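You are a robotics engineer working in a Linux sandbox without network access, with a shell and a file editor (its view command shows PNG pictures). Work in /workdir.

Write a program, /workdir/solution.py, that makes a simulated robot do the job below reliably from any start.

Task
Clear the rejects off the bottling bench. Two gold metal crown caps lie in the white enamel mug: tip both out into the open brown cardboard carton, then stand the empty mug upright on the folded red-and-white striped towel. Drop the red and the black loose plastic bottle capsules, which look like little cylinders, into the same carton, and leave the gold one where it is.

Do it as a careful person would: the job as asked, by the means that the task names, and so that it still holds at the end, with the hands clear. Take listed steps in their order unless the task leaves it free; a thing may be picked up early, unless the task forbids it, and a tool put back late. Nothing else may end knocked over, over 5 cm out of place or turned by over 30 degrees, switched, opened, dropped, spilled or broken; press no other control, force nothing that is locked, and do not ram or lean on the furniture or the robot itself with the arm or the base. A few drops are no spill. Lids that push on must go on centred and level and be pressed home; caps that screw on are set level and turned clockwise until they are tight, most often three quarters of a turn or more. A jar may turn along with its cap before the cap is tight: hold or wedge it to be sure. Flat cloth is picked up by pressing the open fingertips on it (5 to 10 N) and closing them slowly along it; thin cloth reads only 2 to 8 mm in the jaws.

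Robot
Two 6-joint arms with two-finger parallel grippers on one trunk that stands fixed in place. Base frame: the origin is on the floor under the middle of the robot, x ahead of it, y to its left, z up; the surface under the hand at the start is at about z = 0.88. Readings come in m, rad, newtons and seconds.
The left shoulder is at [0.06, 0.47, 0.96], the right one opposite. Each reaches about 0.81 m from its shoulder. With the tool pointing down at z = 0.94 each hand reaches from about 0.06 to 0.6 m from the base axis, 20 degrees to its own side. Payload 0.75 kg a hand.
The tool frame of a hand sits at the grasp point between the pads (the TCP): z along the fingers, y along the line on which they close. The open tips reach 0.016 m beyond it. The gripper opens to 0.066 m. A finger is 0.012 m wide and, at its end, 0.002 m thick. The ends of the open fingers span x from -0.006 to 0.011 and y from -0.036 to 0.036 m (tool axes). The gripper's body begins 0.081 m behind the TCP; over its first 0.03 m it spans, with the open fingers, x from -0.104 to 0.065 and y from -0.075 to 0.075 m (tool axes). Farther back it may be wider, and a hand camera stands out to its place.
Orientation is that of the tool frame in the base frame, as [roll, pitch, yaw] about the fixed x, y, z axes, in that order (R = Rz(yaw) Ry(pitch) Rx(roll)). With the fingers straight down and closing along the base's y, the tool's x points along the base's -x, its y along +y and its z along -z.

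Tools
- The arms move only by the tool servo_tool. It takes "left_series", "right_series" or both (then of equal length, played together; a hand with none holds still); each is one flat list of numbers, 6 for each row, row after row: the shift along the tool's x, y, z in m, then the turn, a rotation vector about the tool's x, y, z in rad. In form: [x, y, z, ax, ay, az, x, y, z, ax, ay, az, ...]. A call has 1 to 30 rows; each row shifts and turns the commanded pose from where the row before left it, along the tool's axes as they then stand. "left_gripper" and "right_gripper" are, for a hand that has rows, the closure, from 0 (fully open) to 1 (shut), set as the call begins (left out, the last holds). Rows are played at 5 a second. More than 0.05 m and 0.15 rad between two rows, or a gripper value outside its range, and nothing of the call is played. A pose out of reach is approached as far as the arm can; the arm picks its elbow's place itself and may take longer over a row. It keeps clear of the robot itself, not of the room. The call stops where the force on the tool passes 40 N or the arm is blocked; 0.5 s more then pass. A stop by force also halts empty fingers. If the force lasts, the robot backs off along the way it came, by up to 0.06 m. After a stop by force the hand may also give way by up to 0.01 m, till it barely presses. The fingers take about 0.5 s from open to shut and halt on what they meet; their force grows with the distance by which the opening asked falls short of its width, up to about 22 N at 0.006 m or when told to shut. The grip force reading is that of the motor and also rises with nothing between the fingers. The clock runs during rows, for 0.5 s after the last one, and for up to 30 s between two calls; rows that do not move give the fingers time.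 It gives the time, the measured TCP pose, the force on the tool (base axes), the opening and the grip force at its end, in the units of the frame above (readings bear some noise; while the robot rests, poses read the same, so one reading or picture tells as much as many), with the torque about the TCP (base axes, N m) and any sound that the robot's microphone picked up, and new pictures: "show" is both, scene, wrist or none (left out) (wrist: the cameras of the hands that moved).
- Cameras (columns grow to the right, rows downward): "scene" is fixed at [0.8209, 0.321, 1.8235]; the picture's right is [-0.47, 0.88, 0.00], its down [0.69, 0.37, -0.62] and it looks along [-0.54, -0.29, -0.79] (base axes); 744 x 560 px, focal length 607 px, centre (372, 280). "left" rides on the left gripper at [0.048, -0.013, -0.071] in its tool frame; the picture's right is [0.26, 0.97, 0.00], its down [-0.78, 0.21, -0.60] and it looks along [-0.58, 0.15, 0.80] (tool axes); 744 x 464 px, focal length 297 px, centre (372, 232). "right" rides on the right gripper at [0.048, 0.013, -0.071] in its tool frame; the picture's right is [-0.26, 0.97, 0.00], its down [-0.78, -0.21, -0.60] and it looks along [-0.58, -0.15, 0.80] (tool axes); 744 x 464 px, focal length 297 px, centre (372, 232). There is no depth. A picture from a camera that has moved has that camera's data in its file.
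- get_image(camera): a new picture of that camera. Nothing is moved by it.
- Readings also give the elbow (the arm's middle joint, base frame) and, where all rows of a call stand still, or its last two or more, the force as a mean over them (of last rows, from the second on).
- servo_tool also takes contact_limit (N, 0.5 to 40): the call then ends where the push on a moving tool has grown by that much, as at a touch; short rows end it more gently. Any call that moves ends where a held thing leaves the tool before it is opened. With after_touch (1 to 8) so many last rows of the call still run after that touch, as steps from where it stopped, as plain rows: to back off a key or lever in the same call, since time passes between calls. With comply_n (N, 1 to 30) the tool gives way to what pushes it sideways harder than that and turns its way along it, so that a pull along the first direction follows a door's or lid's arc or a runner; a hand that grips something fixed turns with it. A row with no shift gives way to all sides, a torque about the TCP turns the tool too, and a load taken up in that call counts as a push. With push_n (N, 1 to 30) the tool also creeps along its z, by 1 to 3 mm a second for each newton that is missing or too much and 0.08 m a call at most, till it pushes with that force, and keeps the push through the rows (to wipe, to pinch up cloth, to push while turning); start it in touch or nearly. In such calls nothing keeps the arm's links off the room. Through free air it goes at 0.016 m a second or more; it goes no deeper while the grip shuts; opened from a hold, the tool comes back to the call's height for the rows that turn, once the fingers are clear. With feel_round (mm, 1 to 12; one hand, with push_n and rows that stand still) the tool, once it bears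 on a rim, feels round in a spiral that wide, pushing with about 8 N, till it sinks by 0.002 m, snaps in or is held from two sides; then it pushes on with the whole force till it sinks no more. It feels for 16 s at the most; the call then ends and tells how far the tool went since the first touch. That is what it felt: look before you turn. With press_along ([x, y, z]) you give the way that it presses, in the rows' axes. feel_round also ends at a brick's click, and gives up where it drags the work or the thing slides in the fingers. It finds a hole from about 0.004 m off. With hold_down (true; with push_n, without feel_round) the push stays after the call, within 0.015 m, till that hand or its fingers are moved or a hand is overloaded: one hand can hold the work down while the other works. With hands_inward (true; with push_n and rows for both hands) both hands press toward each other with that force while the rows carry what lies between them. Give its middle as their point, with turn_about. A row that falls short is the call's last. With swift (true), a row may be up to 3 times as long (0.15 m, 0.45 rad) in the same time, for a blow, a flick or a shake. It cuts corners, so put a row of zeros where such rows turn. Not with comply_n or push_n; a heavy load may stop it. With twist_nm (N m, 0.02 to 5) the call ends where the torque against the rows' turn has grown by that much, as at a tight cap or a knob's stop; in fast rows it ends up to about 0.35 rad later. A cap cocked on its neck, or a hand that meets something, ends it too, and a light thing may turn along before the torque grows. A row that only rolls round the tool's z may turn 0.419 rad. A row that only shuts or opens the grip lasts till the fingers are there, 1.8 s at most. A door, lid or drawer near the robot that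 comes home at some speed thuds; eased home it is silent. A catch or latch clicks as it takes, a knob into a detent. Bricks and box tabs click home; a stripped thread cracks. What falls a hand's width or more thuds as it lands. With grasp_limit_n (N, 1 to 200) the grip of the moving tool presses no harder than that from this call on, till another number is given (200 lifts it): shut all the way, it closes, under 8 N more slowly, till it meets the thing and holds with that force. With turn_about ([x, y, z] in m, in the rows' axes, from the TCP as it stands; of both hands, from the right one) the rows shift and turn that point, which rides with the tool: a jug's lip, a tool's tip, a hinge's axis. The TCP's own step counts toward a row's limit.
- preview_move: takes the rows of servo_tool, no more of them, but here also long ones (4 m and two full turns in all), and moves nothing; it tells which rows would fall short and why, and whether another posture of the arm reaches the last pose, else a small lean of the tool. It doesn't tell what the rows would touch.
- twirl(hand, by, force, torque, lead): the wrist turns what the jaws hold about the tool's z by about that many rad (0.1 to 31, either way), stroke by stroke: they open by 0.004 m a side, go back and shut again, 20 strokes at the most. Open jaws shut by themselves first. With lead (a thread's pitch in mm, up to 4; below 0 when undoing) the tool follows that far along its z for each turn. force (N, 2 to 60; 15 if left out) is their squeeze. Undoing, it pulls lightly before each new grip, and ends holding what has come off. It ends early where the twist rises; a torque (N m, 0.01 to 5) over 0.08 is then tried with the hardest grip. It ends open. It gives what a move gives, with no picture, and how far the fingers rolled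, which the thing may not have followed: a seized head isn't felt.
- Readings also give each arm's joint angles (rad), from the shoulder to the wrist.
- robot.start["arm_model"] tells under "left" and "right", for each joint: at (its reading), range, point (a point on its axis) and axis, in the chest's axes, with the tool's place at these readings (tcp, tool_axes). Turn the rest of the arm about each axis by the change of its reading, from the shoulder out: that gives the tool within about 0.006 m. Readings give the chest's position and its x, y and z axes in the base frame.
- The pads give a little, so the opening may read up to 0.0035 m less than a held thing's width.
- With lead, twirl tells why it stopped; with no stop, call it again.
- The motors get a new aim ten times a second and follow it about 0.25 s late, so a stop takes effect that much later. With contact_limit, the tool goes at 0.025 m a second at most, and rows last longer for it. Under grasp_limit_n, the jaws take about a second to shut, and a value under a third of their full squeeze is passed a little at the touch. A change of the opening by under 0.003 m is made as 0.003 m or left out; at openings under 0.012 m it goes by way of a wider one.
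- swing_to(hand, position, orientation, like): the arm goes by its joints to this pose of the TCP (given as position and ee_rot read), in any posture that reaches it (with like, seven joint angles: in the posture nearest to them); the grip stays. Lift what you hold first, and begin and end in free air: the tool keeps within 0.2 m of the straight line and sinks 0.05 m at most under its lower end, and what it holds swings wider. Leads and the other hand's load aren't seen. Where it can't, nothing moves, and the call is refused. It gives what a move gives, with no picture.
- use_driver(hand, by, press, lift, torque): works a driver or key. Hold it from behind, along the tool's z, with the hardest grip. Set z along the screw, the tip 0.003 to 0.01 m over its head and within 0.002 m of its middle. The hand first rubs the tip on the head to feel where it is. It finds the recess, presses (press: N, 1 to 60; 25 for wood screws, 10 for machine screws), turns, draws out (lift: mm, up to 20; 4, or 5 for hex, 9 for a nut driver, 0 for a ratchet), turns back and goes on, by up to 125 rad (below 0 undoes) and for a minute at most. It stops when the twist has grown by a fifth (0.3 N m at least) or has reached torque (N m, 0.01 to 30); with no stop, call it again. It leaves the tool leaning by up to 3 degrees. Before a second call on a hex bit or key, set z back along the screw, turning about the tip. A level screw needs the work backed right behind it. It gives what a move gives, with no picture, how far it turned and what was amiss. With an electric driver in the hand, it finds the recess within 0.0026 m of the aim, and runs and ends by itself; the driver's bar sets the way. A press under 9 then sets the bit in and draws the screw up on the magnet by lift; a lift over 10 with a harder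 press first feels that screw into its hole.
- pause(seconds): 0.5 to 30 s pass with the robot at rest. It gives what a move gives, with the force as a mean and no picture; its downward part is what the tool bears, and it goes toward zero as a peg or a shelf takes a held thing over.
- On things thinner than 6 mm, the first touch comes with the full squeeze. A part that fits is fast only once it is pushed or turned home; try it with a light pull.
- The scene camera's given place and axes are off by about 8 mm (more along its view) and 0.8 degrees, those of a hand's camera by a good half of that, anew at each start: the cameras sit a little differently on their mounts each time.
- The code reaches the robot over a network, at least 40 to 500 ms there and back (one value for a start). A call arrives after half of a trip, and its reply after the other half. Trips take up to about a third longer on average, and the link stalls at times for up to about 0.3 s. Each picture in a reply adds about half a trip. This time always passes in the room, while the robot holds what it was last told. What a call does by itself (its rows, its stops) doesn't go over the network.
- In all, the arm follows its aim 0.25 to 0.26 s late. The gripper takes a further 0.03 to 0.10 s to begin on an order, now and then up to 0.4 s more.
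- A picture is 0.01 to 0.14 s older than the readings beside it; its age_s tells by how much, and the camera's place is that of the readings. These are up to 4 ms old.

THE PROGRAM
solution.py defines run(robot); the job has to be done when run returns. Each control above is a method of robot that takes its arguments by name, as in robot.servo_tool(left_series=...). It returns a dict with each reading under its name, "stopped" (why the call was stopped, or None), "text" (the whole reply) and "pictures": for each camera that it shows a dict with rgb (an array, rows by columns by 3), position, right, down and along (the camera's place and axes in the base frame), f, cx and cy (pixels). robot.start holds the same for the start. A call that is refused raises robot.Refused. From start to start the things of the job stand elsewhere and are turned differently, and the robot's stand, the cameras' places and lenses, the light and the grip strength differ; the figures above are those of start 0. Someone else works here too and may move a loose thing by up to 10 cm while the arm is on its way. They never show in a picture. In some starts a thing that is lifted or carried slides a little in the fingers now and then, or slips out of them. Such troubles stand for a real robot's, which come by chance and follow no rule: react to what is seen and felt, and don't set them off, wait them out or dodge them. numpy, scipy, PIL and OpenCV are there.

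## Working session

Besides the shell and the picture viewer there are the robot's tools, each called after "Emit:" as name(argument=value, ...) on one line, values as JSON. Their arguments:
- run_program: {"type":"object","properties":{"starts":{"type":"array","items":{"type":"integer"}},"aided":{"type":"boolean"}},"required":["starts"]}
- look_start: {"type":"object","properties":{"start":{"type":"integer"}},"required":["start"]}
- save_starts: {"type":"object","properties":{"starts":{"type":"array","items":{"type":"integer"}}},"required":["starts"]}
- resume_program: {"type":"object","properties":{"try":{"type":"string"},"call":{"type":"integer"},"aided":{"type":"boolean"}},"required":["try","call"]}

Start 0 reads:
clock: 0.0
left_position: [0.3002, 0.4704, 1.1581]
left_ee_rot: [-3.14, -0.005, 3.14]
left_ft_force: [0.2, 0.0, -0.1]
left_ft_torque: [0.03, 0.06, 0.04]
left_opening: 0.066
left_grasp_force: 0.1
left_joint angles: [-0.003, -0.337, 0.0, 1.587, 0.002, 1.899, -0.005]
left_elbow: [0.0169, 0.47, 1.263]
right_position: [0.3004, -0.4703, 1.1587]
right_ee_rot: [-3.14, -0.005, 3.138]
right_ft_force: [0.1, 0.5, -0.2]
right_ft_torque: [-0.01, -0.03, 0.0]
right_opening: 0.066
right_grasp_force: 0.1
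right_joint angles: [0.0, -0.337, 0.0, 1.583, -0.002, 1.901, 0.003]
right_elbow: [0.0171, -0.47, 1.263]
chest position: [0.0, -0.0, 0.9598]
chest axes: [[1.0, 0.0, 0.0], [0.0, 1.0, 0.0], [0.0, 0.0, 1.0]]
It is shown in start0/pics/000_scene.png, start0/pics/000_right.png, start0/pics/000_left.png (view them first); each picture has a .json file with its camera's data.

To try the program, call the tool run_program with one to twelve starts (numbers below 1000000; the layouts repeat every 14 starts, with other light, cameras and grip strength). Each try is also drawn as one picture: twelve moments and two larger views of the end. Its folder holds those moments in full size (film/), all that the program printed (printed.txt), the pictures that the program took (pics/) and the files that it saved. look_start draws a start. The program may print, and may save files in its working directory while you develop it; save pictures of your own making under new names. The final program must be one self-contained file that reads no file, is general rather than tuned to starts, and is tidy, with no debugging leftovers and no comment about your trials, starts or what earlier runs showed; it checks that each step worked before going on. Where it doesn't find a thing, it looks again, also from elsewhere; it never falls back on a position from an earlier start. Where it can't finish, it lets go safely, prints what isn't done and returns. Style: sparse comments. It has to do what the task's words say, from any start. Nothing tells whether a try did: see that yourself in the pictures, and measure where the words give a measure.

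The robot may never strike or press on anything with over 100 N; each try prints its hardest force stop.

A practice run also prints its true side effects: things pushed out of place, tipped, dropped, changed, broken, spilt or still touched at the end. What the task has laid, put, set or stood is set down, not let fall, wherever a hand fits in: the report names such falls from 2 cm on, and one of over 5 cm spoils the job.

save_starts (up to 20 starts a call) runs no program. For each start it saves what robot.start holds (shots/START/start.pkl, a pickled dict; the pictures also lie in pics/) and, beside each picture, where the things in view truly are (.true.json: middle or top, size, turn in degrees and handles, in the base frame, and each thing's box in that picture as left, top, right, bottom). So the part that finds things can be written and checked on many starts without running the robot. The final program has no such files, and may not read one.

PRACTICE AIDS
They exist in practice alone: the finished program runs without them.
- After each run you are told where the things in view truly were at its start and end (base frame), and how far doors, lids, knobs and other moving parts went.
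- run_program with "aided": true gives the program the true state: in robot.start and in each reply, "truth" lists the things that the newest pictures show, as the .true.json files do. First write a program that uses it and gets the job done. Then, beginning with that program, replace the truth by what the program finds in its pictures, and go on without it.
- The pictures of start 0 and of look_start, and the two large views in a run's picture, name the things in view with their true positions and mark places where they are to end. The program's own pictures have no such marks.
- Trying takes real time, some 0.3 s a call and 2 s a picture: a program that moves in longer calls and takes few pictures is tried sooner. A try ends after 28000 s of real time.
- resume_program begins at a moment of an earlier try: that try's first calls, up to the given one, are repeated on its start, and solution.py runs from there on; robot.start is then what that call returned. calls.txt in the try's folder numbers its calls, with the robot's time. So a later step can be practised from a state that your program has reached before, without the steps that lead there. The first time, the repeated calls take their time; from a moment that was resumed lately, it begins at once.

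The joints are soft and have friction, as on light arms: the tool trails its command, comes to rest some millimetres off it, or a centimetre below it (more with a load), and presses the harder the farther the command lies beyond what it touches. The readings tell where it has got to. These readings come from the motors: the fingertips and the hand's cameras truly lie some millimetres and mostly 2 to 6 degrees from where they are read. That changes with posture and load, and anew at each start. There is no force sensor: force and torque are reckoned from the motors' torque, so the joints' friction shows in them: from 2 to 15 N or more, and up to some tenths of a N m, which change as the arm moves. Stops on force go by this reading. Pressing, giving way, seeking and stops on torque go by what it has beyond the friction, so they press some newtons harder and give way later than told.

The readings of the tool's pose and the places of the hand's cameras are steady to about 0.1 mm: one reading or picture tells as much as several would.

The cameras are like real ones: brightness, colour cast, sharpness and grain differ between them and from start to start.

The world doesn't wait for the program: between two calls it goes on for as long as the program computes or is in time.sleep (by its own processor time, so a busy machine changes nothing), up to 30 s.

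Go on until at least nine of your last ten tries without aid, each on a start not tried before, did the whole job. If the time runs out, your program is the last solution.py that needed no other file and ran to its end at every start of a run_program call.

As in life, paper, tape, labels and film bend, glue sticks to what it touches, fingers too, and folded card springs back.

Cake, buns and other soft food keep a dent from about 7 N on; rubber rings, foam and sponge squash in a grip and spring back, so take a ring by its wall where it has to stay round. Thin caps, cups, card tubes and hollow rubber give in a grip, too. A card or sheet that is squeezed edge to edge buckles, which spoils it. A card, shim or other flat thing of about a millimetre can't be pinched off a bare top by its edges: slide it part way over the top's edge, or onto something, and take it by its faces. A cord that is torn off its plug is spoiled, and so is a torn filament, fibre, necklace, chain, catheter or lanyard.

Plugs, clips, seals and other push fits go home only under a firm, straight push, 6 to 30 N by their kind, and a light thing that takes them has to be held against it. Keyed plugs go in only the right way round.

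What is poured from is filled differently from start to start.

```bash
cd /workdir; ls -laR . | head -50; cat start0/pics/*.json; nproc; free -g; python3 -c "import cv2,scipy,numpy;print(cv2.__version__,scipy.__version__,numpy.__version__)"; pip list 2>/dev/null
```

```text
.:
total 16
drwxr-xr-x  4 agent agent 4096 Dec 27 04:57 .
drwxr-xr-x 22 root  root  4096 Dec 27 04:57 ..
drwxr-xr-x  2 agent agent 4096 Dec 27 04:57 pics
drwxr-xr-x  3 agent agent 4096 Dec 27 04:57 start0

./pics:
total 8
drwxr-xr-x 2 agent agent 4096 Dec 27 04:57 .
drwxr-xr-x 4 agent agent 4096 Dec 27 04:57 ..

./start0:
total 12
drwxr-xr-x 3 agent agent 4096 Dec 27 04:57 .
drwxr-xr-x 4 agent agent 4096 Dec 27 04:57 ..
drwxr-xr-x 2 agent agent 4096 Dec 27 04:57 pics

./start0/pics:
total 1612
drwxr-xr-x 2 agent agent   4096 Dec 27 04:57 .
drwxr-xr-x 3 agent agent   4096 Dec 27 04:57 ..
-rw-r--r-- 1 agent agent    196 Jan  1  1970 000_left.json
-rw-r--r-- 1 agent agent 516799 Jan  1  1970 000_left.png
-rw-r--r-- 1 agent agent    197 Jan  1  1970 000_right.json
-rw-r--r-- 1 agent agent 431348 Jan  1  1970 000_right.png
-rw-r--r-- 1 agent agent    194 Jan  1  1970 000_scene.json
-rw-r--r-- 1 agent agent 674906 Jan  1  1970 000_scene.png
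{"position": [0.2527, 0.4587, 1.2286], "right": [-0.2551, 0.9669, 0.0014], "down": [0.78, 0.2049, 0.5913], "along": [0.5714, 0.1519, -0.8064], "f": 297.3, "cx": 372.0, "cy": 232.0, "age_s": 0.024}{"position": [0.2538, -0.4571, 1.23], "right": [0.2594, 0.9658, -0.0018], "down": [0.7784, -0.208, 0.5923], "along": [0.5717, -0.155, -0.8057], "f": 297.3, "cx": 372.0, "cy": 232.0, "age_s": 0.017}{"position": [0.8209, 0.321, 1.8235], "right": [-0.4747, 0.8802, 0.0], "down": [0.6927, 0.3736, -0.617], "along": [-0.543, -0.2929, -0.787], "f": 606.7, "cx": 372.0, "cy": 280.0, "age_s": 0.082}2
               total        used        free      shared  buff/cache   available
Mem:               3           0           3           0           0           3
Swap:              0           0           0
4.12.0 1.16.1 2.3.5
```

View /workdir/start0/pics/000_scene.png

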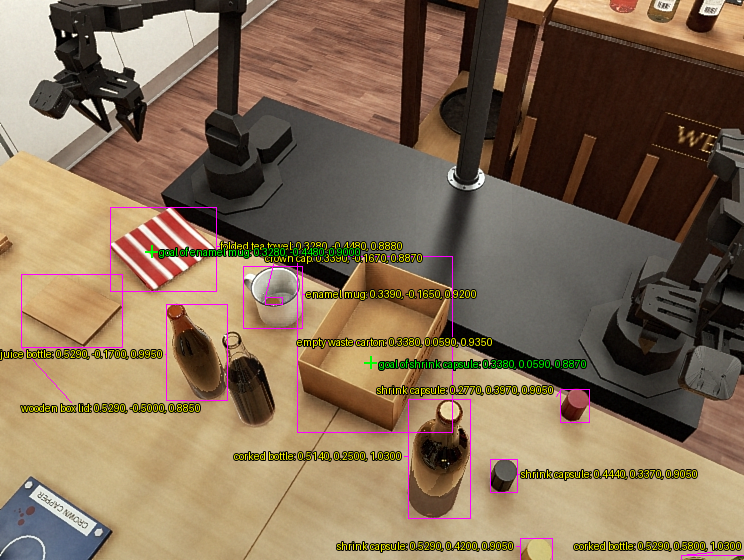

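View /workdir/start0/pics/000_right.png

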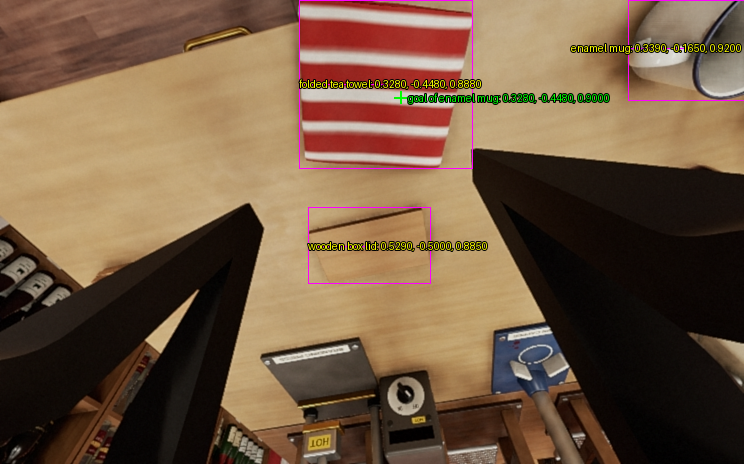

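View /workdir/start0/pics/000_left.png

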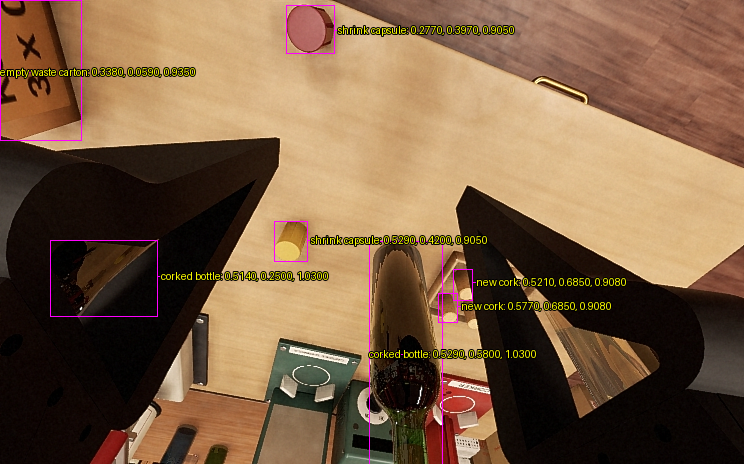

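Emit:
save_starts(starts=[0,1,2,3,4,5,6,7,8,9,10,11,12,13,14,15,16,17,18,19])

```text
shots/0: start.pkl, pics/000_scene.true.json, pics/000_right.true.json, pics/000_left.true.json
shots/1: start.pkl, pics/000_scene.true.json, pics/000_right.true.json, pics/000_left.true.json
shots/2: start.pkl, pics/000_scene.true.json, pics/000_right.true.json, pics/000_left.true.json
shots/3: start.pkl, pics/000_scene.true.json, pics/000_right.true.json, pics/000_left.true.json
shots/4: start.pkl, pics/000_scene.true.json, pics/000_right.true.json, pics/000_left.true.json
shots/5: start.pkl, pics/000_scene.true.json, pics/000_right.true.json, pics/000_left.true.json
shots/6: start.pkl, pics/000_scene.true.json, pics/000_right.true.json, pics/000_left.true.json
shots/7: start.pkl, pics/000_scene.true.json, pics/000_right.true.json, pics/000_left.true.json
shots/8: start.pkl, pics/000_scene.true.json, pics/000_right.true.json, pics/000_left.true.json
shots/9: start.pkl, pics/000_scene.true.json, pics/000_right.true.json, pics/000_left.true.json
shots/10: start.pkl, pics/000_scene.true.json, pics/000_right.true.json, pics/000_left.true.json
shots/11: start.pkl, pics/000_scene.true.json, pics/000_right.true.json, pics/000_left.true.json
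shots/12: start.pkl, pics/000_scene.true.json, pics/000_right.true.json, pics/000_left.true.json
shots/13: start.pkl, pics/000_scene.true.json, pics/000_right.true.json, pics/000_left.true.json
shots/14: start.pkl, pics/000_scene.true.json, pics/000_right.true.json, pics/000_left.true.json
shots/15: start.pkl, pics/000_scene.true.json, pics/000_right.true.json, pics/000_left.true.json
shots/16: start.pkl, pics/000_scene.true.json, pics/000_right.true.json, pics/000_left.true.json
shots/17: start.pkl, pics/000_scene.true.json, pics/000_right.true.json, pics/000_left.true.json
shots/18: start.pkl, pics/000_scene.true.json, pics/000_right.true.json, pics/000_left.true.json
shots/19: start.pkl, pics/000_scene.true.json, pics/000_right.true.json, pics/000_left.true.json
```

```bash
cd /workdir; ls shots/0 shots/0/pics; cat shots/0/pics/000_scene.true.json; python3 -c "
import pickle,pprint
d=pickle.load(open('shots/0/start.pkl','rb'))
for k,v in d.items():
    if k=='pictures':
        for c,p in v.items(): print(c,{a:(b if a!='rgb' else b.shape) for a,b in p.items()})
    else: print(k,':',v)
"
```

```text
shots/0:
pics
start.pkl

shots/0/pics:
000_left.json
000_left.png
000_left.true.json
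000_right.json
000_right.png
000_right.true.json
000_scene.json
000_scene.png
000_scene.true.json
{"time_s": 0.0, "things": [{"name": "enamel mug", "centre": [0.339, -0.165, 0.92], "size": [0.118, 0.086, 0.08], "yaw": -90.0, "tilt": 0, "foot_top_z": [0.88, 0.96], "handles": [[0.339, -0.222, 0.931]], "box": [243, 266, 302, 328]}, {"name": "empty waste carton", "centre": [0.338, 0.059, 0.935], "size": [0.24, 0.17, 0.11], "yaw": -177.0, "tilt": 0, "foot_top_z": [0.88, 0.99], "box": [297, 256, 452, 432]}, {"name": "crown cap", "centre": [0.339, -0.167, 0.887], "size": [0.032, 0.031, 0.007], "yaw": -90.0, "tilt": 0, "foot_top_z": [0.884, 0.891], "box": [265, 297, 282, 304]}, {"name": "folded tea towel", "centre": [0.328, -0.448, 0.888], "size": [0.158, 0.164, 0.017], "yaw": -17.0, "tilt": 0, "foot_top_z": [0.879, 0.897], "box": [110, 207, 216, 291]}, {"name": "shrink capsule", "centre": [0.277, 0.397, 0.905], "size": [0.037, 0.036, 0.05], "yaw": 156.0, "tilt": 0, "foot_top_z": [0.88, 0.93], "box": [560, 389, 589, 422]}, {"name": "shrink capsule", "centre": [0.444, 0.337, 0.905], "size": [0.037, 0.036, 0.05], "yaw": -2.0, "tilt": 0, "foot_top_z": [0.88, 0.93], "box": [490, 459, 517, 492]}, {"name": "corked bottle", "centre": [0.529, 0.58, 1.03], "size": [0.075, 0.075, 0.3], "yaw": -90.0, "tilt": 0, "foot_top_z": [0.88, 1.18], "box": [681, 555, 744, 560]}, {"name": "shrink capsule", "centre": [0.529, 0.42, 0.905], "size": [0.037, 0.036, 0.05], "yaw": -90.0, "tilt": 0, "foot_top_z": [0.88, 0.93], "box": [520, 538, 552, 560]}, {"name": "corked bottle", "centre": [0.514, 0.25, 1.03], "size": [0.075, 0.075, 0.3], "yaw": -90.0, "tilt": 0, "foot_top_z": [0.88, 1.18], "box": [408, 399, 470, 518]}, {"name": "wooden box lid", "centre": [0.529, -0.5, 0.885], "size": [0.16, 0.1, 0.01], "yaw":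 -90.0, "tilt": 0, "foot_top_z": [0.88, 0.89], "box": [21, 274, 122, 347]}, {"name": "new cork", "centre": [0.521, 0.685, 0.908], "size": [0.024, 0.023, 0.044], "yaw": -34.0, "tilt": 0, "foot_top_z": [0.886, 0.93]}, {"name": "juice bottle", "centre": [0.529, -0.17, 0.995], "size": [0.062, 0.062, 0.23], "yaw": -90.0, "tilt": 0, "foot_top_z": [0.88, 1.11], "box": [166, 304, 227, 400]}, {"name": "new cork", "centre": [0.577, 0.685, 0.908], "size": [0.024, 0.023, 0.044], "yaw": 125.0, "tilt": 0, "foot_top_z": [0.886, 0.93]}]}stopped : None
text : clock: 0.0
left_position: [0.3002, 0.4704, 1.1581]
left_ee_rot: [-3.14, -0.005, 3.14]
left_ft_force: [0.2, 0.0, -0.1]
left_ft_torque: [0.03, 0.06, 0.04]
left_opening: 0.066
left_grasp_force: 0.1
left_joint angles: [-0.003, -0.337, 0.0, 1.587, 0.002, 1.899, -0.005]
left_elbow: [0.0169, 0.47, 1.263]
right_position: [0.3004, -0.4703, 1.1587]
right_ee_rot: [-3.14, -0.005, 3.138]
right_ft_force: [0.1, 0.5, -0.2]
right_ft_torque: [-0.01, -0.03, 0.0]
right_opening: 0.066
right_grasp_force: 0.1
right_joint angles: [0.0, -0.337, 0.0, 1.583, -0.002, 1.901, 0.003]
right_elbow: [0.0171, -0.47, 1.263]
chest position: [0.0, -0.0, 0.9598]
chest axes: [[1.0, 0.0, 0.0], [0.0, 1.0, 0.0], [0.0, 0.0, 1.0]]
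clock : 0.0
left_position : [0.3002, 0.4704, 1.1581]
left_ee_rot : [-3.14, -0.005, 3.14]
left_ft_force : [0.2, 0.0, -0.1]
left_ft_torque : [0.03, 0.06, 0.04]
left_opening : 0.066
left_grasp_force : 0.1
left_joint angles : [-0.003, -0.337, 0.0, 1.587, 0.002, 1.899, -0.005]
left_elbow : [0.0169, 0.47, 1.263]
right_position : [0.3004, -0.4703, 1.1587]
right_ee_rot : [-3.14, -0.005, 3.138]
right_ft_force : [0.1, 0.5, -0.2]
right_ft_torque : [-0.01, -0.03, 0.0]
right_opening : 0.066
right_grasp_force : 0.1
right_joint angles : [0.0, -0.337, 0.0, 1.583, -0.002, 1.901, 0.003]
right_elbow : [0.0171, -0.47, 1.263]
chest position : [0.0, -0.0, 0.9598]
chest axes : [[1.0, 0.0, 0.0], [0.0, 1.0, 0.0], [0.0, 0.0, 1.0]]
scene {'position': array([0.8209, 0.321 , 1.8235]), 'right': array([-0.4747,  0.8802,  0.    ]), 'down': array([ 0.6927,  0.3736, -0.617 ]), 'along': array([-0.543 , -0.2929, -0.787 ]), 'f': 606.7, 'cx': 372.0, 'cy': 280.0, 'age_s': 0.082, 'rgb': (560, 744, 3)}
right {'position': array([ 0.2538, -0.4571,  1.23  ]), 'right': array([ 0.2594,  0.9658, -0.0018]), 'down': array([ 0.7784, -0.208 ,  0.5923]), 'along': array([ 0.5717, -0.155 , -0.8057]), 'f': 297.3, 'cx': 372.0, 'cy': 232.0, 'age_s': 0.017, 'rgb': (464, 744, 3)}
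left {'position': array([0.2527, 0.4587, 1.2286]), 'right': array([-0.2551,  0.9669,  0.0014]), 'down': array([0.78  , 0.2049, 0.5913]), 'along': array([ 0.5714,  0.1519, -0.8064]), 'f': 297.3, 'cx': 372.0, 'cy': 232.0, 'age_s': 0.024, 'rgb': (464, 744, 3)}
arm_model : {'left': {'at': [-0.00297, -0.33685, 0.0, 1.58598, 0.00192, 1.89892, -0.00454], 'range': [[-3.05433, 3.05433], [-1.81514, 1.22173], [0.0, 0.0], [0.03491, 3.10669], [-3.05433, 3.05433], [-1.8326, 2.19911], [-3.05433, 3.05433]], 'point': [[0.06, 0.47, -0.048], [0.06, 0.47, 0.0], [0.06, 0.47, 0.0], [0.0171, 0.4699, 0.3028], [0.2068, 0.4704, 0.3661], [0.3017, 0.4707, 0.3977], [0.301, 0.4705, 0.2929]], 'axis': [[0.0, 0.0, -1.0], [-0.003, 1.0, 0.0], [0.0, 0.0, 0.0], [-0.003, 1.0, 0.0], [-0.9487, -0.0028, -0.3162], [-0.0024, 1.0, -0.0018], [0.0065, 0.0019, 1.0]], 'slides': [False, False, False, False, False, False, False], 'tcp': [0.3004, 0.4703, 0.1979], 'tool_axes': [[-1.0, 0.0014, 0.0057], [0.0014, 1.0, -0.0019], [-0.0057, -0.0019, -1.0]]}, 'right': {'at': [0.00017, -0.33685, 0.0, 1.58336, -0.00157, 1.90031, 0.00262], 'range': [[-3.05433, 3.05433], [-1.81514, 1.22173], [0.0, 0.0], [0.03491, 3.10669], [-3.05433, 3.05433], [-1.8326, 2.19911], [-3.05433, 3.05433]], 'point': [[0.06, -0.47, -0.0481], [0.06, -0.47, 0.0], [0.06, -0.47, 0.0], [0.017, -0.47, 0.3028], [0.2066, -0.47, 0.3665], [0.3014, -0.47, 0.3984], [0.3009, -0.4701, 0.2937]], 'axis': [[0.0, 0.0, 1.0], [-0.0002, 1.0, 0.0], [0.0, 0.0, 0.0], [-0.0002, 1.0, 0.0], [0.9479, 0.0002, 0.3186], [0.0003, 1.0, -0.0015], [-0.0053, -0.0015, -1.0]], 'slides': [False, False, False, False, False, False, False], 'tcp': [0.3004, -0.4703, 0.1987], 'tool_axes': [[-1.0, 0.0038, 0.0045], [0.0038, 1.0, -0.0015], [-0.0045, -0.0015, -1.0]]}}
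```

```bash
cd /workdir; cat > lay.py <<'E'
import json,pickle,numpy as np,cv2,sys
for s in range(20):
    T={}
    for c in ['scene','left','right']:
        for t in json.load(open(f'shots/{s}/pics/000_{c}.true.json'))['things']:
            T[(t['name'],tuple(t['centre']))]=t
    d=pickle.load(open(f'shots/{s}/start.pkl','rb'))
    print('---',s,d['left_position'],d['right_position'],d['chest position'],d['pictures']['scene']['position'],d['pictures']['scene']['along'],d['pictures']['scene']['f'],d['pictures']['left']['f'])
    for k in sorted(T):
        t=T[k]
        if 'cork'==t['name'][-4:]: continue
        print('  ',t['name'],t['centre'],t['size'],t['yaw'],t['tilt'],t.get('handles',''))
E
python3 lay.py; python3 - <<'E'
import cv2,numpy as np
for k in range(4):
    ims=[cv2.imread(f'/workdir/shots/{s}/pics/000_scene.png') for s in range(4*k,4*k+4)]
    cv2.imwrite(f'/tmp/m{k}.png',np.vstack([np.hstack(ims[:2]),np.hstack(ims[2:])]))
E
```

```text
--- 0 [0.3002, 0.4704, 1.1581] [0.3004, -0.4703, 1.1587] [0.0, -0.0, 0.9598] [0.8209 0.321  1.8235] [-0.543  -0.2929 -0.787 ] 606.7 297.3
   corked bottle [0.514, 0.25, 1.03] [0.075, 0.075, 0.3] -90.0 0 
   corked bottle [0.529, 0.58, 1.03] [0.075, 0.075, 0.3] -90.0 0 
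   crown cap [0.339, -0.167, 0.887] [0.032, 0.031, 0.007] -90.0 0 
   empty waste carton [0.338, 0.059, 0.935] [0.24, 0.17, 0.11] -177.0 0 
   enamel mug [0.339, -0.165, 0.92] [0.118, 0.086, 0.08] -90.0 0 [[0.339, -0.222, 0.931]]
   folded tea towel [0.328, -0.448, 0.888] [0.158, 0.164, 0.017] -17.0 0 
   juice bottle [0.529, -0.17, 0.995] [0.062, 0.062, 0.23] -90.0 0 
   shrink capsule [0.277, 0.397, 0.905] [0.037, 0.036, 0.05] 156.0 0 
   shrink capsule [0.444, 0.337, 0.905] [0.037, 0.036, 0.05] -2.0 0 
   shrink capsule [0.529, 0.42, 0.905] [0.037, 0.036, 0.05] -90.0 0 
   wooden box lid [0.529, -0.5, 0.885] [0.16, 0.1, 0.01] -90.0 0 
--- 1 [0.3004, 0.47, 1.1576] [0.3005, -0.4699, 1.158] [0.0001, -0.0001, 0.9599] [ 0.2858 -0.1076  2.0706] [ 0.0161  0.0908 -0.9957] 471.0 297.3
   corked bottle [0.575, 0.241, 1.03] [0.075, 0.075, 0.3] -90.0 0 
   corked bottle [0.59, 0.571, 1.03] [0.075, 0.075, 0.3] -90.0 0 
   crown cap [0.4, -0.176, 0.887] [0.032, 0.031, 0.007] -90.0 0 
   crown cap [0.4, -0.142, 0.887] [0.032, 0.031, 0.007] -90.0 0 
   empty waste carton [0.354, 0.087, 0.935] [0.24, 0.17, 0.11] 173.0 0 
   enamel mug [0.4, -0.174, 0.92] [0.118, 0.086, 0.08] -90.0 0 [[0.4, -0.231, 0.931]]
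   folded tea towel [0.36, -0.433, 0.888] [0.158, 0.164, 0.017] 34.0 0 
   shrink capsule [0.371, 0.227, 0.905] [0.037, 0.036, 0.05] 157.0 0 
   shrink capsule [0.496, 0.37, 0.905] [0.037, 0.036, 0.05] 108.0 0 
   shrink capsule [0.59, 0.411, 0.905] [0.037, 0.036, 0.05] -90.0 0 
   wooden box lid [0.59, -0.509, 0.885] [0.16, 0.1, 0.01] -90.0 0 
--- 2 [0.3007, 0.4702, 1.1576] [0.3003, -0.4699, 1.158] [0.0001, 0.0, 0.96] [ 0.2534 -0.708   1.8472] [ 0.072   0.5628 -0.8235] 484.9 297.3
   corked bottle [0.558, 0.25, 1.03] [0.075, 0.075, 0.3] -90.0 0 
   corked bottle [0.573, 0.58, 1.03] [0.075, 0.075, 0.3] -90.0 0 
   crown cap [0.383, -0.133, 0.887] [0.032, 0.031, 0.007] -90.0 0 
   empty waste carton [0.394, 0.025, 0.935] [0.24, 0.17, 0.11] 176.0 0 
   enamel mug [0.383, -0.165, 0.92] [0.118, 0.086, 0.08] -90.0 0 [[0.383, -0.222, 0.931]]
   folded tea towel [0.39, -0.468, 0.888] [0.158, 0.164, 0.017] 176.0 0 
   juice bottle [0.573, -0.17, 0.995] [0.062, 0.062, 0.23] -90.0 0 
   shrink capsule [0.352, 0.327, 0.905] [0.037, 0.036, 0.05] 123.0 0 
   shrink capsule [0.417, 0.249, 0.905] [0.037, 0.036, 0.05] -9.0 0 
   shrink capsule [0.573, 0.42, 0.905] [0.037, 0.036, 0.05] -90.0 0 
   wooden box lid [0.573, -0.5, 0.885] [0.16, 0.1, 0.01] -90.0 0 
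--- 3 [0.3006, 0.4699, 1.158] [0.3007, -0.4704, 1.1581] [0.0001, 0.0001, 0.96] [ 0.7552 -0.1486  1.9923] [-0.3931  0.1065 -0.9133] 625.0 297.3
   corked bottle [0.575, 0.232, 1.03] [0.075, 0.075, 0.3] -90.0 0 
   corked bottle [0.59, 0.562, 1.03] [0.075, 0.075, 0.3] -90.0 0 
   crown cap [0.4, -0.185, 0.887] [0.032, 0.031, 0.007] -90.0 0 
   crown cap [0.4, -0.151, 0.887] [0.032, 0.031, 0.007] -90.0 0 
   empty waste carton [0.52, 0.069, 0.935] [0.24, 0.17, 0.11] 168.0 0 
   enamel mug [0.4, -0.183, 0.92] [0.118, 0.086, 0.08] -90.0 0 [[0.4, -0.24, 0.931]]
   folded tea towel [0.346, -0.461, 0.888] [0.158, 0.164, 0.017] 41.0 0 
   juice bottle [0.59, -0.188, 0.995] [0.062, 0.062, 0.23] -90.0 0 
   shrink capsule [0.378, 0.236, 0.905] [0.037, 0.036, 0.05] -104.0 0 
   shrink capsule [0.41, 0.321, 0.905] [0.037, 0.036, 0.05] 47.0 0 
   shrink capsule [0.59, 0.402, 0.905] [0.037, 0.036, 0.05] -90.0 0 
   wooden box lid [0.59, -0.518, 0.885] [0.16, 0.1, 0.01] -90.0 0 
--- 4 [0.3005, 0.4698, 1.1586] [0.3007, -0.4701, 1.1589] [-0.0002, -0.0001, 0.9599] [0.9547 0.2761 1.8179] [-0.5721 -0.2433 -0.7832] 581.7 297.3
   corked bottle [0.625, 0.244, 1.03] [0.075, 0.075, 0.3] -90.0 0 
   corked bottle [0.64, 0.574, 1.03] [0.075, 0.075, 0.3] -90.0 0 
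   crown cap [0.45, -0.173, 0.887] [0.032, 0.031, 0.007] -90.0 0 
   empty waste carton [0.365, 0.07, 0.935] [0.24, 0.17, 0.11] 86.0 0 
   enamel mug [0.45, -0.171, 0.92] [0.118, 0.086, 0.08] -90.0 0 [[0.45, -0.228, 0.931]]
   folded tea towel [0.446, -0.424, 0.888] [0.158, 0.164, 0.017] -151.0 0 
   shrink capsule [0.387, 0.257, 0.905] [0.037, 0.036, 0.05] -52.0 0 
   shrink capsule [0.5, 0.428, 0.905] [0.037, 0.036, 0.05] 145.0 0 
   shrink capsule [0.64, 0.414, 0.905] [0.037, 0.036, 0.05] -90.0 0 
   wooden box lid [0.64, -0.506, 0.885] [0.16, 0.1, 0.01] -90.0 0 
--- 5 [0.3006, 0.4699, 1.1576] [0.3003, -0.4698, 1.1582] [0.0, -0.0001, 0.9599] [ 0.4239 -0.6841  1.8496] [-0.0585  0.5405 -0.8393] 458.1 297.3
   corked bottle [0.702, 0.53, 1.03] [0.075, 0.075, 0.3] -90.0 0 
   crown cap [0.512, -0.183, 0.887] [0.032, 0.031, 0.007] -90.0 0 
   empty waste carton [0.445, 0.067, 0.935] [0.24, 0.17, 0.11] -19.0 0 
   enamel mug [0.512, -0.215, 0.92] [0.118, 0.086, 0.08] -90.0 0 [[0.512, -0.272, 0.931]]
   folded tea towel [0.485, -0.454, 0.888] [0.158, 0.164, 0.017] 95.0 0 
   shrink capsule [0.508, 0.335, 0.905] [0.037, 0.036, 0.05] -14.0 0 
   shrink capsule [0.542, 0.257, 0.905] [0.037, 0.036, 0.05] -162.0 0 
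--- 6 [0.3003, 0.4701, 1.158] [0.3004, -0.4703, 1.1585] [0.0, 0.0002, 0.96] [0.9796 0.0433 1.8283] [-0.6359 -0.0477 -0.7703] 585.6 297.3
   corked bottle [0.633, 0.3, 1.03] [0.075, 0.075, 0.3] -90.0 0 
   corked bottle [0.648, 0.63, 1.03] [0.075, 0.075, 0.3] -90.0 0 
   crown cap [0.458, -0.117, 0.887] [0.032, 0.031, 0.007] -90.0 0 
   crown cap [0.458, -0.083, 0.887] [0.032, 0.031, 0.007] -90.0 0 
   empty waste carton [0.372, 0.158, 0.935] [0.24, 0.17, 0.11] 135.0 0 
   enamel mug [0.458, -0.115, 0.92] [0.118, 0.086, 0.08] -90.0 0 [[0.458, -0.172, 0.931]]
   folded tea towel [0.399, -0.411, 0.888] [0.158, 0.164, 0.017] -44.0 0 
   shrink capsule [0.421, 0.415, 0.905] [0.037, 0.036, 0.05] -143.0 0 
   shrink capsule [0.473, 0.349, 0.905] [0.037, 0.036, 0.05] -104.0 0 
   shrink capsule [0.648, 0.47, 0.905] [0.037, 0.036, 0.05] -90.0 0 
   wooden box lid [0.648, -0.45, 0.885] [0.16, 0.1, 0.01] -90.0 0 
--- 7 [0.3, 0.4702, 1.1585] [0.3007, -0.4696, 1.1584] [0.0002, 0.0, 0.9601] [0.7691 0.2768 1.9114] [-0.4958 -0.2736 -0.8242] 593.3 297.3
   corked bottle [0.524, 0.25, 1.03] [0.075, 0.075, 0.3] -90.0 0 
   corked bottle [0.539, 0.58, 1.03] [0.075, 0.075, 0.3] -90.0 0 
   crown cap [0.349, -0.167, 0.887] [0.032, 0.031, 0.007] -90.0 0 
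   empty waste carton [0.329, 0.086, 0.935] [0.24, 0.17, 0.11] 80.0 0 
   enamel mug [0.349, -0.165, 0.92] [0.118, 0.086, 0.08] -90.0 0 [[0.349, -0.222, 0.931]]
   folded tea towel [0.341, -0.502, 0.888] [0.158, 0.164, 0.017] -66.0 0 
   juice bottle [0.539, -0.17, 0.995] [0.062, 0.062, 0.23] -90.0 0 
   shrink capsule [0.338, 0.419, 0.905] [0.037, 0.036, 0.05] -95.0 0 
   shrink capsule [0.387, 0.309, 0.905] [0.037, 0.036, 0.05] 158.0 0 
   shrink capsule [0.539, 0.42, 0.905] [0.037, 0.036, 0.05] -90.0 0 
   wooden box lid [0.539, -0.5, 0.885] [0.16, 0.1, 0.01] -90.0 0 
--- 8 [0.3004, 0.4702, 1.1583] [0.3007, -0.4699, 1.1585] [-0.0, -0.0001, 0.9601] [0.2069 0.5343 1.8976] [ 0.108  -0.5813 -0.8065] 649.6 297.3
   corked bottle [0.575, 0.173, 1.03] [0.075, 0.075, 0.3] -90.0 0 
   corked bottle [0.59, 0.503, 1.03] [0.075, 0.075, 0.3] -90.0 0 
   crown cap [0.4, -0.244, 0.887] [0.032, 0.031, 0.007] -90.0 0 
   crown cap [0.4, -0.21, 0.887] [0.032, 0.031, 0.007] -90.0 0 
   empty waste carton [0.361, 0.012, 0.935] [0.24, 0.17, 0.11] 95.0 0 
   enamel mug [0.4, -0.242, 0.92] [0.118, 0.086, 0.08] -90.0 0 [[0.4, -0.299, 0.931]]
   folded tea towel [0.366, -0.46, 0.888] [0.158, 0.164, 0.017] 60.0 0 
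   juice bottle [0.59, -0.247, 0.995] [0.062, 0.062, 0.23] -90.0 0 
   shrink capsule [0.367, 0.238, 0.905] [0.037, 0.036, 0.05] 99.0 0 
   shrink capsule [0.445, 0.197, 0.905] [0.037, 0.036, 0.05] 171.0 0 
   shrink capsule [0.59, 0.343, 0.905] [0.037, 0.036, 0.05] -90.0 0 
   wooden box lid [0.59, -0.577, 0.885] [0.16, 0.1, 0.01] -90.0 0 
--- 9 [0.3004, 0.4697, 1.1575] [0.3002, -0.4704, 1.1586] [-0.0001, 0.0001, 0.96] [ 0.7132 -0.8325  1.7716] [-0.3097  0.548  -0.777 ] 472.2 297.3
   corked bottle [0.64, 0.474, 1.03] [0.075, 0.075, 0.3] -90.0 0 
   crown cap [0.45, -0.239, 0.887] [0.032, 0.031, 0.007] -90.0 0 
   empty waste carton [0.428, -0.042, 0.935] [0.24, 0.17, 0.11] 83.0 0 
   enamel mug [0.45, -0.271, 0.92] [0.118, 0.086, 0.08] -90.0 0 [[0.45, -0.328, 0.931]]
   folded tea towel [0.452, -0.556, 0.888] [0.158, 0.164, 0.017] 140.0 0 
   juice bottle [0.64, -0.276, 0.995] [0.062, 0.062, 0.23] -90.0 0 
   shrink capsule [0.475, 0.28, 0.905] [0.037, 0.036, 0.05] -34.0 0 
   shrink capsule [0.535, 0.266, 0.905] [0.037, 0.036, 0.05] -78.0 0 
   shrink capsule [0.64, 0.314, 0.905] [0.037, 0.036, 0.05] -90.0 0 
--- 10 [0.3006, 0.4696, 1.1581] [0.3007, -0.4698, 1.158] [0.0001, -0.0001, 0.9601] [ 0.7332 -0.7014  1.8044] [-0.4178  0.4596 -0.7837] 489.9 297.3
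   cork tray [0.58, 0.68, 0.891] [0.15, 0.13, 0.022] -90.0 0 
   corked bottle [0.545, 0.2, 1.03] [0.075, 0.075, 0.3] -90.0 0 
   corked bottle [0.56, 0.53, 1.03] [0.075, 0.075, 0.3] -90.0 0 
   crown cap [0.37, -0.183, 0.887] [0.032, 0.031, 0.007] -90.0 0 
   empty waste carton [0.364, -0.02, 0.935] [0.24, 0.17, 0.11] 179.0 0 
   enamel mug [0.37, -0.215, 0.92] [0.118, 0.086, 0.08] -90.0 0 [[0.37, -0.272, 0.931]]
   folded tea towel [0.343, -0.542, 0.888] [0.158, 0.164, 0.017] 15.0 0 
   juice bottle [0.56, -0.22, 0.995] [0.062, 0.062, 0.23] -90.0 0 
   shrink capsule [0.342, 0.35, 0.905] [0.037, 0.036, 0.05] -96.0 0 
   shrink capsule [0.424, 0.24, 0.905] [0.037, 0.036, 0.05] -24.0 0 
   shrink capsule [0.56, 0.37, 0.905] [0.037, 0.036, 0.05] -90.0 0 
   wooden box lid [0.56, -0.55, 0.885] [0.16, 0.1, 0.01] -90.0 0 
--- 11 [0.3006, 0.4699, 1.1581] [0.3006, -0.47, 1.1583] [-0.0, -0.0002, 0.96] [ 0.9524 -0.6271  2.0706] [-0.4225  0.4388 -0.793 ] 677.7 297.3
   corked bottle [0.575, 0.263, 1.03] [0.075, 0.075, 0.3] -90.0 0 
   corked bottle [0.59, 0.593, 1.03] [0.075, 0.075, 0.3] -90.0 0 
   crown cap [0.4, -0.12, 0.887] [0.032, 0.031, 0.007] -90.0 0 
   empty waste carton [0.375, 0.12, 0.935] [0.24, 0.17, 0.11] -62.0 0 
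   enamel mug [0.4, -0.152, 0.92] [0.118, 0.086, 0.08] -90.0 0 [[0.4, -0.209, 0.931]]
   folded tea towel [0.41, -0.389, 0.888] [0.158, 0.164, 0.017] -91.0 0 
   shrink capsule [0.382, 0.44, 0.905] [0.037, 0.036, 0.05] -75.0 0 
   shrink capsule [0.451, 0.34, 0.905] [0.037, 0.036, 0.05] 156.0 0 
   shrink capsule [0.59, 0.433, 0.905] [0.037, 0.036, 0.05] -90.0 0 
   wooden box lid [0.59, -0.487, 0.885] [0.16, 0.1, 0.01] -90.0 0 
--- 12 [0.3006, 0.4702, 1.1579] [0.3002, -0.4698, 1.1586] [-0.0001, 0.0001, 0.9601] [ 0.892  -0.6863  1.7516] [-0.4398  0.4901 -0.7526] 489.6 297.3
   corked bottle [0.625, 0.201, 1.03] [0.075, 0.075, 0.3] -90.0 0 
   corked bottle [0.64, 0.531, 1.03] [0.075, 0.075, 0.3] -90.0 0 
   crown cap [0.45, -0.182, 0.887] [0.032, 0.031, 0.007] -90.0 0 
   empty waste carton [0.392, -0.034, 0.935] [0.24, 0.17, 0.11] 175.0 0 
   enamel mug [0.45, -0.214, 0.92] [0.118, 0.086, 0.08] -90.0 0 [[0.45, -0.271, 0.931]]
   folded tea towel [0.453, -0.526, 0.888] [0.158, 0.164, 0.017] 60.0 0 
   shrink capsule [0.424, 0.376, 0.905] [0.037, 0.036, 0.05] 54.0 0 
   shrink capsule [0.5, 0.35, 0.905] [0.037, 0.036, 0.05] 2.0 0 
   shrink capsule [0.64, 0.371, 0.905] [0.037, 0.036, 0.05] -90.0 0 
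   wooden box lid [0.64, -0.549, 0.885] [0.16, 0.1, 0.01] -90.0 0 
--- 13 [0.3002, 0.4698, 1.1582] [0.3004, -0.4704, 1.1585] [0.0, 0.0, 0.9598] [ 0.7074 -0.6376  1.7213] [-0.3893  0.5371 -0.7483] 499.7 297.3
   corked bottle [0.575, 0.333, 1.03] [0.075, 0.075, 0.3] -90.0 0 
   corked bottle [0.59, 0.663, 1.03] [0.075, 0.075, 0.3] -90.0 0 
   crown cap [0.4, -0.05, 0.887] [0.032, 0.031, 0.007] -90.0 0 
   empty waste carton [0.434, 0.136, 0.935] [0.24, 0.17, 0.11] 91.0 0 
   enamel mug [0.4, -0.082, 0.92] [0.118, 0.086, 0.08] -90.0 0 [[0.4, -0.139, 0.931]]
   folded tea towel [0.343, -0.386, 0.888] [0.158, 0.164, 0.017] 37.0 0 
   shrink capsule [0.37, 0.486, 0.905] [0.037, 0.036, 0.05] -49.0 0 
   shrink capsule [0.4, 0.363, 0.905] [0.037, 0.036, 0.05] -53.0 0 
   shrink capsule [0.59, 0.503, 0.905] [0.037, 0.036, 0.05] -90.0 0 
   wooden box lid [0.59, -0.417, 0.885] [0.16, 0.1, 0.01] -90.0 0 
--- 14 [0.3004, 0.4702, 1.1579] [0.3004, -0.4704, 1.1586] [0.0, 0.0001, 0.9599] [0.8836 0.5079 2.144 ] [-0.4615 -0.3557 -0.8127] 769.3 297.3
   corked bottle [0.514, 0.25, 1.03] [0.075, 0.075, 0.3] -90.0 0 
   corked bottle [0.529, 0.58, 1.03] [0.075, 0.075, 0.3] -90.0 0 
   crown cap [0.339, -0.167, 0.887] [0.032, 0.031, 0.007] -90.0 0 
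   empty waste carton [0.338, 0.059, 0.935] [0.24, 0.17, 0.11] -177.0 0 
   enamel mug [0.339, -0.165, 0.92] [0.118, 0.086, 0.08] -90.0 0 [[0.339, -0.222, 0.931]]
   folded tea towel [0.328, -0.448, 0.888] [0.158, 0.164, 0.017] -17.0 0 
   juice bottle [0.529, -0.17, 0.995] [0.062, 0.062, 0.23] -90.0 0 
   shrink capsule [0.277, 0.397, 0.905] [0.037, 0.036, 0.05] 156.0 0 
   shrink capsule [0.444, 0.337, 0.905] [0.037, 0.036, 0.05] -2.0 0 
   shrink capsule [0.529, 0.42, 0.905] [0.037, 0.036, 0.05] -90.0 0 
   wooden box lid [0.529, -0.5, 0.885] [0.16, 0.1, 0.01] -90.0 0 
--- 15 [0.3005, 0.4699, 1.1576] [0.3006, -0.4697, 1.158] [0.0003, -0.0001, 0.9601] [0.3688 0.6199 1.8231] [-0.077  -0.5876 -0.8055] 532.2 297.3
   corked bottle [0.575, 0.241, 1.03] [0.075, 0.075, 0.3] -90.0 0 
   corked bottle [0.59, 0.571, 1.03] [0.075, 0.075, 0.3] -90.0 0 
   crown cap [0.4, -0.176, 0.887] [0.032, 0.031, 0.007] -90.0 0 
   empty waste carton [0.354, 0.087, 0.935] [0.24, 0.17, 0.11] 173.0 0 
   enamel mug [0.4, -0.174, 0.92] [0.118, 0.086, 0.08] -90.0 0 [[0.4, -0.231, 0.931]]
   folded tea towel [0.36, -0.433, 0.888] [0.158, 0.164, 0.017] 34.0 0 
   shrink capsule [0.371, 0.227, 0.905] [0.037, 0.036, 0.05] 157.0 0 
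   shrink capsule [0.496, 0.37, 0.905] [0.037, 0.036, 0.05] 108.0 0 
   shrink capsule [0.59, 0.411, 0.905] [0.037, 0.036, 0.05] -90.0 0 
   wooden box lid [0.59, -0.509, 0.885] [0.16, 0.1, 0.01] -90.0 0 
--- 16 [0.3005, 0.4702, 1.1577] [0.3002, -0.47, 1.158] [-0.0001, -0.0, 0.96] [0.5853 0.0107 2.0489] [-0.2807 -0.0259 -0.9595] 576.3 297.3
   corked bottle [0.558, 0.25, 1.03] [0.075, 0.075, 0.3] -90.0 0 
   corked bottle [0.573, 0.58, 1.03] [0.075, 0.075, 0.3] -90.0 0 
   crown cap [0.383, -0.167, 0.887] [0.032, 0.031, 0.007] -90.0 0 
   crown cap [0.383, -0.133, 0.887] [0.032, 0.031, 0.007] -90.0 0 
   empty waste carton [0.394, 0.025, 0.935] [0.24, 0.17, 0.11] 176.0 0 
   enamel mug [0.383, -0.165, 0.92] [0.118, 0.086, 0.08] -90.0 0 [[0.383, -0.222, 0.931]]
   folded tea towel [0.39, -0.468, 0.888] [0.158, 0.164, 0.017] 176.0 0 
   juice bottle [0.573, -0.17, 0.995] [0.062, 0.062, 0.23] -90.0 0 
   shrink capsule [0.352, 0.327, 0.905] [0.037, 0.036, 0.05] 123.0 0 
   shrink capsule [0.417, 0.249, 0.905] [0.037, 0.036, 0.05] -9.0 0 
   shrink capsule [0.573, 0.42, 0.905] [0.037, 0.036, 0.05] -90.0 0 
   wooden box lid [0.573, -0.5, 0.885] [0.16, 0.1, 0.01] -90.0 0 
--- 17 [0.3004, 0.47, 1.1579] [0.3007, -0.4706, 1.1584] [0.0001, 0.0, 0.96] [ 0.9281 -0.3446  1.8529] [-0.5501  0.2475 -0.7976] 675.6 297.3
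   corked bottle [0.575, 0.232, 1.03] [0.075, 0.075, 0.3] -90.0 0 
   corked bottle [0.59, 0.562, 1.03] [0.075, 0.075, 0.3] -90.0 0 
   crown cap [0.4, -0.185, 0.887] [0.032, 0.031, 0.007] -90.0 0 
   crown cap [0.4, -0.151, 0.887] [0.032, 0.031, 0.007] -90.0 0 
   empty waste carton [0.52, 0.069, 0.935] [0.24, 0.17, 0.11] 168.0 0 
   enamel mug [0.4, -0.183, 0.92] [0.118, 0.086, 0.08] -90.0 0 [[0.4, -0.24, 0.931]]
   folded tea towel [0.346, -0.461, 0.888] [0.158, 0.164, 0.017] 41.0 0 
   juice bottle [0.59, -0.188, 0.995] [0.062, 0.062, 0.23] -90.0 0 
   shrink capsule [0.378, 0.236, 0.905] [0.037, 0.036, 0.05] -104.0 0 
   shrink capsule [0.41, 0.321, 0.905] [0.037, 0.036, 0.05] 47.0 0 
   shrink capsule [0.59, 0.402, 0.905] [0.037, 0.036, 0.05] -90.0 0 
   wooden box lid [0.59, -0.518, 0.885] [0.16, 0.1, 0.01] -90.0 0 
--- 18 [0.3006, 0.4699, 1.1586] [0.3007, -0.4698, 1.159] [0.0, 0.0002, 0.9601] [ 0.958  -0.2007  1.861 ] [-0.5458  0.1779 -0.8188] 576.3 297.3
   corked bottle [0.625, 0.244, 1.03] [0.075, 0.075, 0.3] -90.0 0 
   corked bottle [0.64, 0.574, 1.03] [0.075, 0.075, 0.3] -90.0 0 
   crown cap [0.45, -0.173, 0.887] [0.032, 0.031, 0.007] -90.0 0 
   crown cap [0.45, -0.139, 0.887] [0.032, 0.031, 0.007] -90.0 0 
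   empty waste carton [0.365, 0.07, 0.935] [0.24, 0.17, 0.11] 86.0 0 
   enamel mug [0.45, -0.171, 0.92] [0.118, 0.086, 0.08] -90.0 0 [[0.45, -0.228, 0.931]]
   folded tea towel [0.446, -0.424, 0.888] [0.158, 0.164, 0.017] -151.0 0 
   shrink capsule [0.387, 0.257, 0.905] [0.037, 0.036, 0.05] -52.0 0 
   shrink capsule [0.5, 0.428, 0.905] [0.037, 0.036, 0.05] 145.0 0 
   shrink capsule [0.64, 0.414, 0.905] [0.037, 0.036, 0.05] -90.0 0 
   wooden box lid [0.64, -0.506, 0.885] [0.16, 0.1, 0.01] -90.0 0 
--- 19 [0.3006, 0.4701, 1.1577] [0.3004, -0.4697, 1.1582] [0.0, 0.0, 0.9601] [ 0.3926 -0.7025  1.8339] [ 0.013   0.5677 -0.8231] 476.7 297.3
   corked bottle [0.702, 0.53, 1.03] [0.075, 0.075, 0.3] -90.0 0 
   crown cap [0.512, -0.183, 0.887] [0.032, 0.031, 0.007] -90.0 0 
   empty waste carton [0.445, 0.067, 0.935] [0.24, 0.17, 0.11] -19.0 0 
   enamel mug [0.512, -0.215, 0.92] [0.118, 0.086, 0.08] -90.0 0 [[0.512, -0.272, 0.931]]
   folded tea towel [0.485, -0.454, 0.888] [0.158, 0.164, 0.017] 95.0 0 
   shrink capsule [0.508, 0.335, 0.905] [0.037, 0.036, 0.05] -14.0 0 
   shrink capsule [0.542, 0.257, 0.905] [0.037, 0.036, 0.05] -162.0 0 
```

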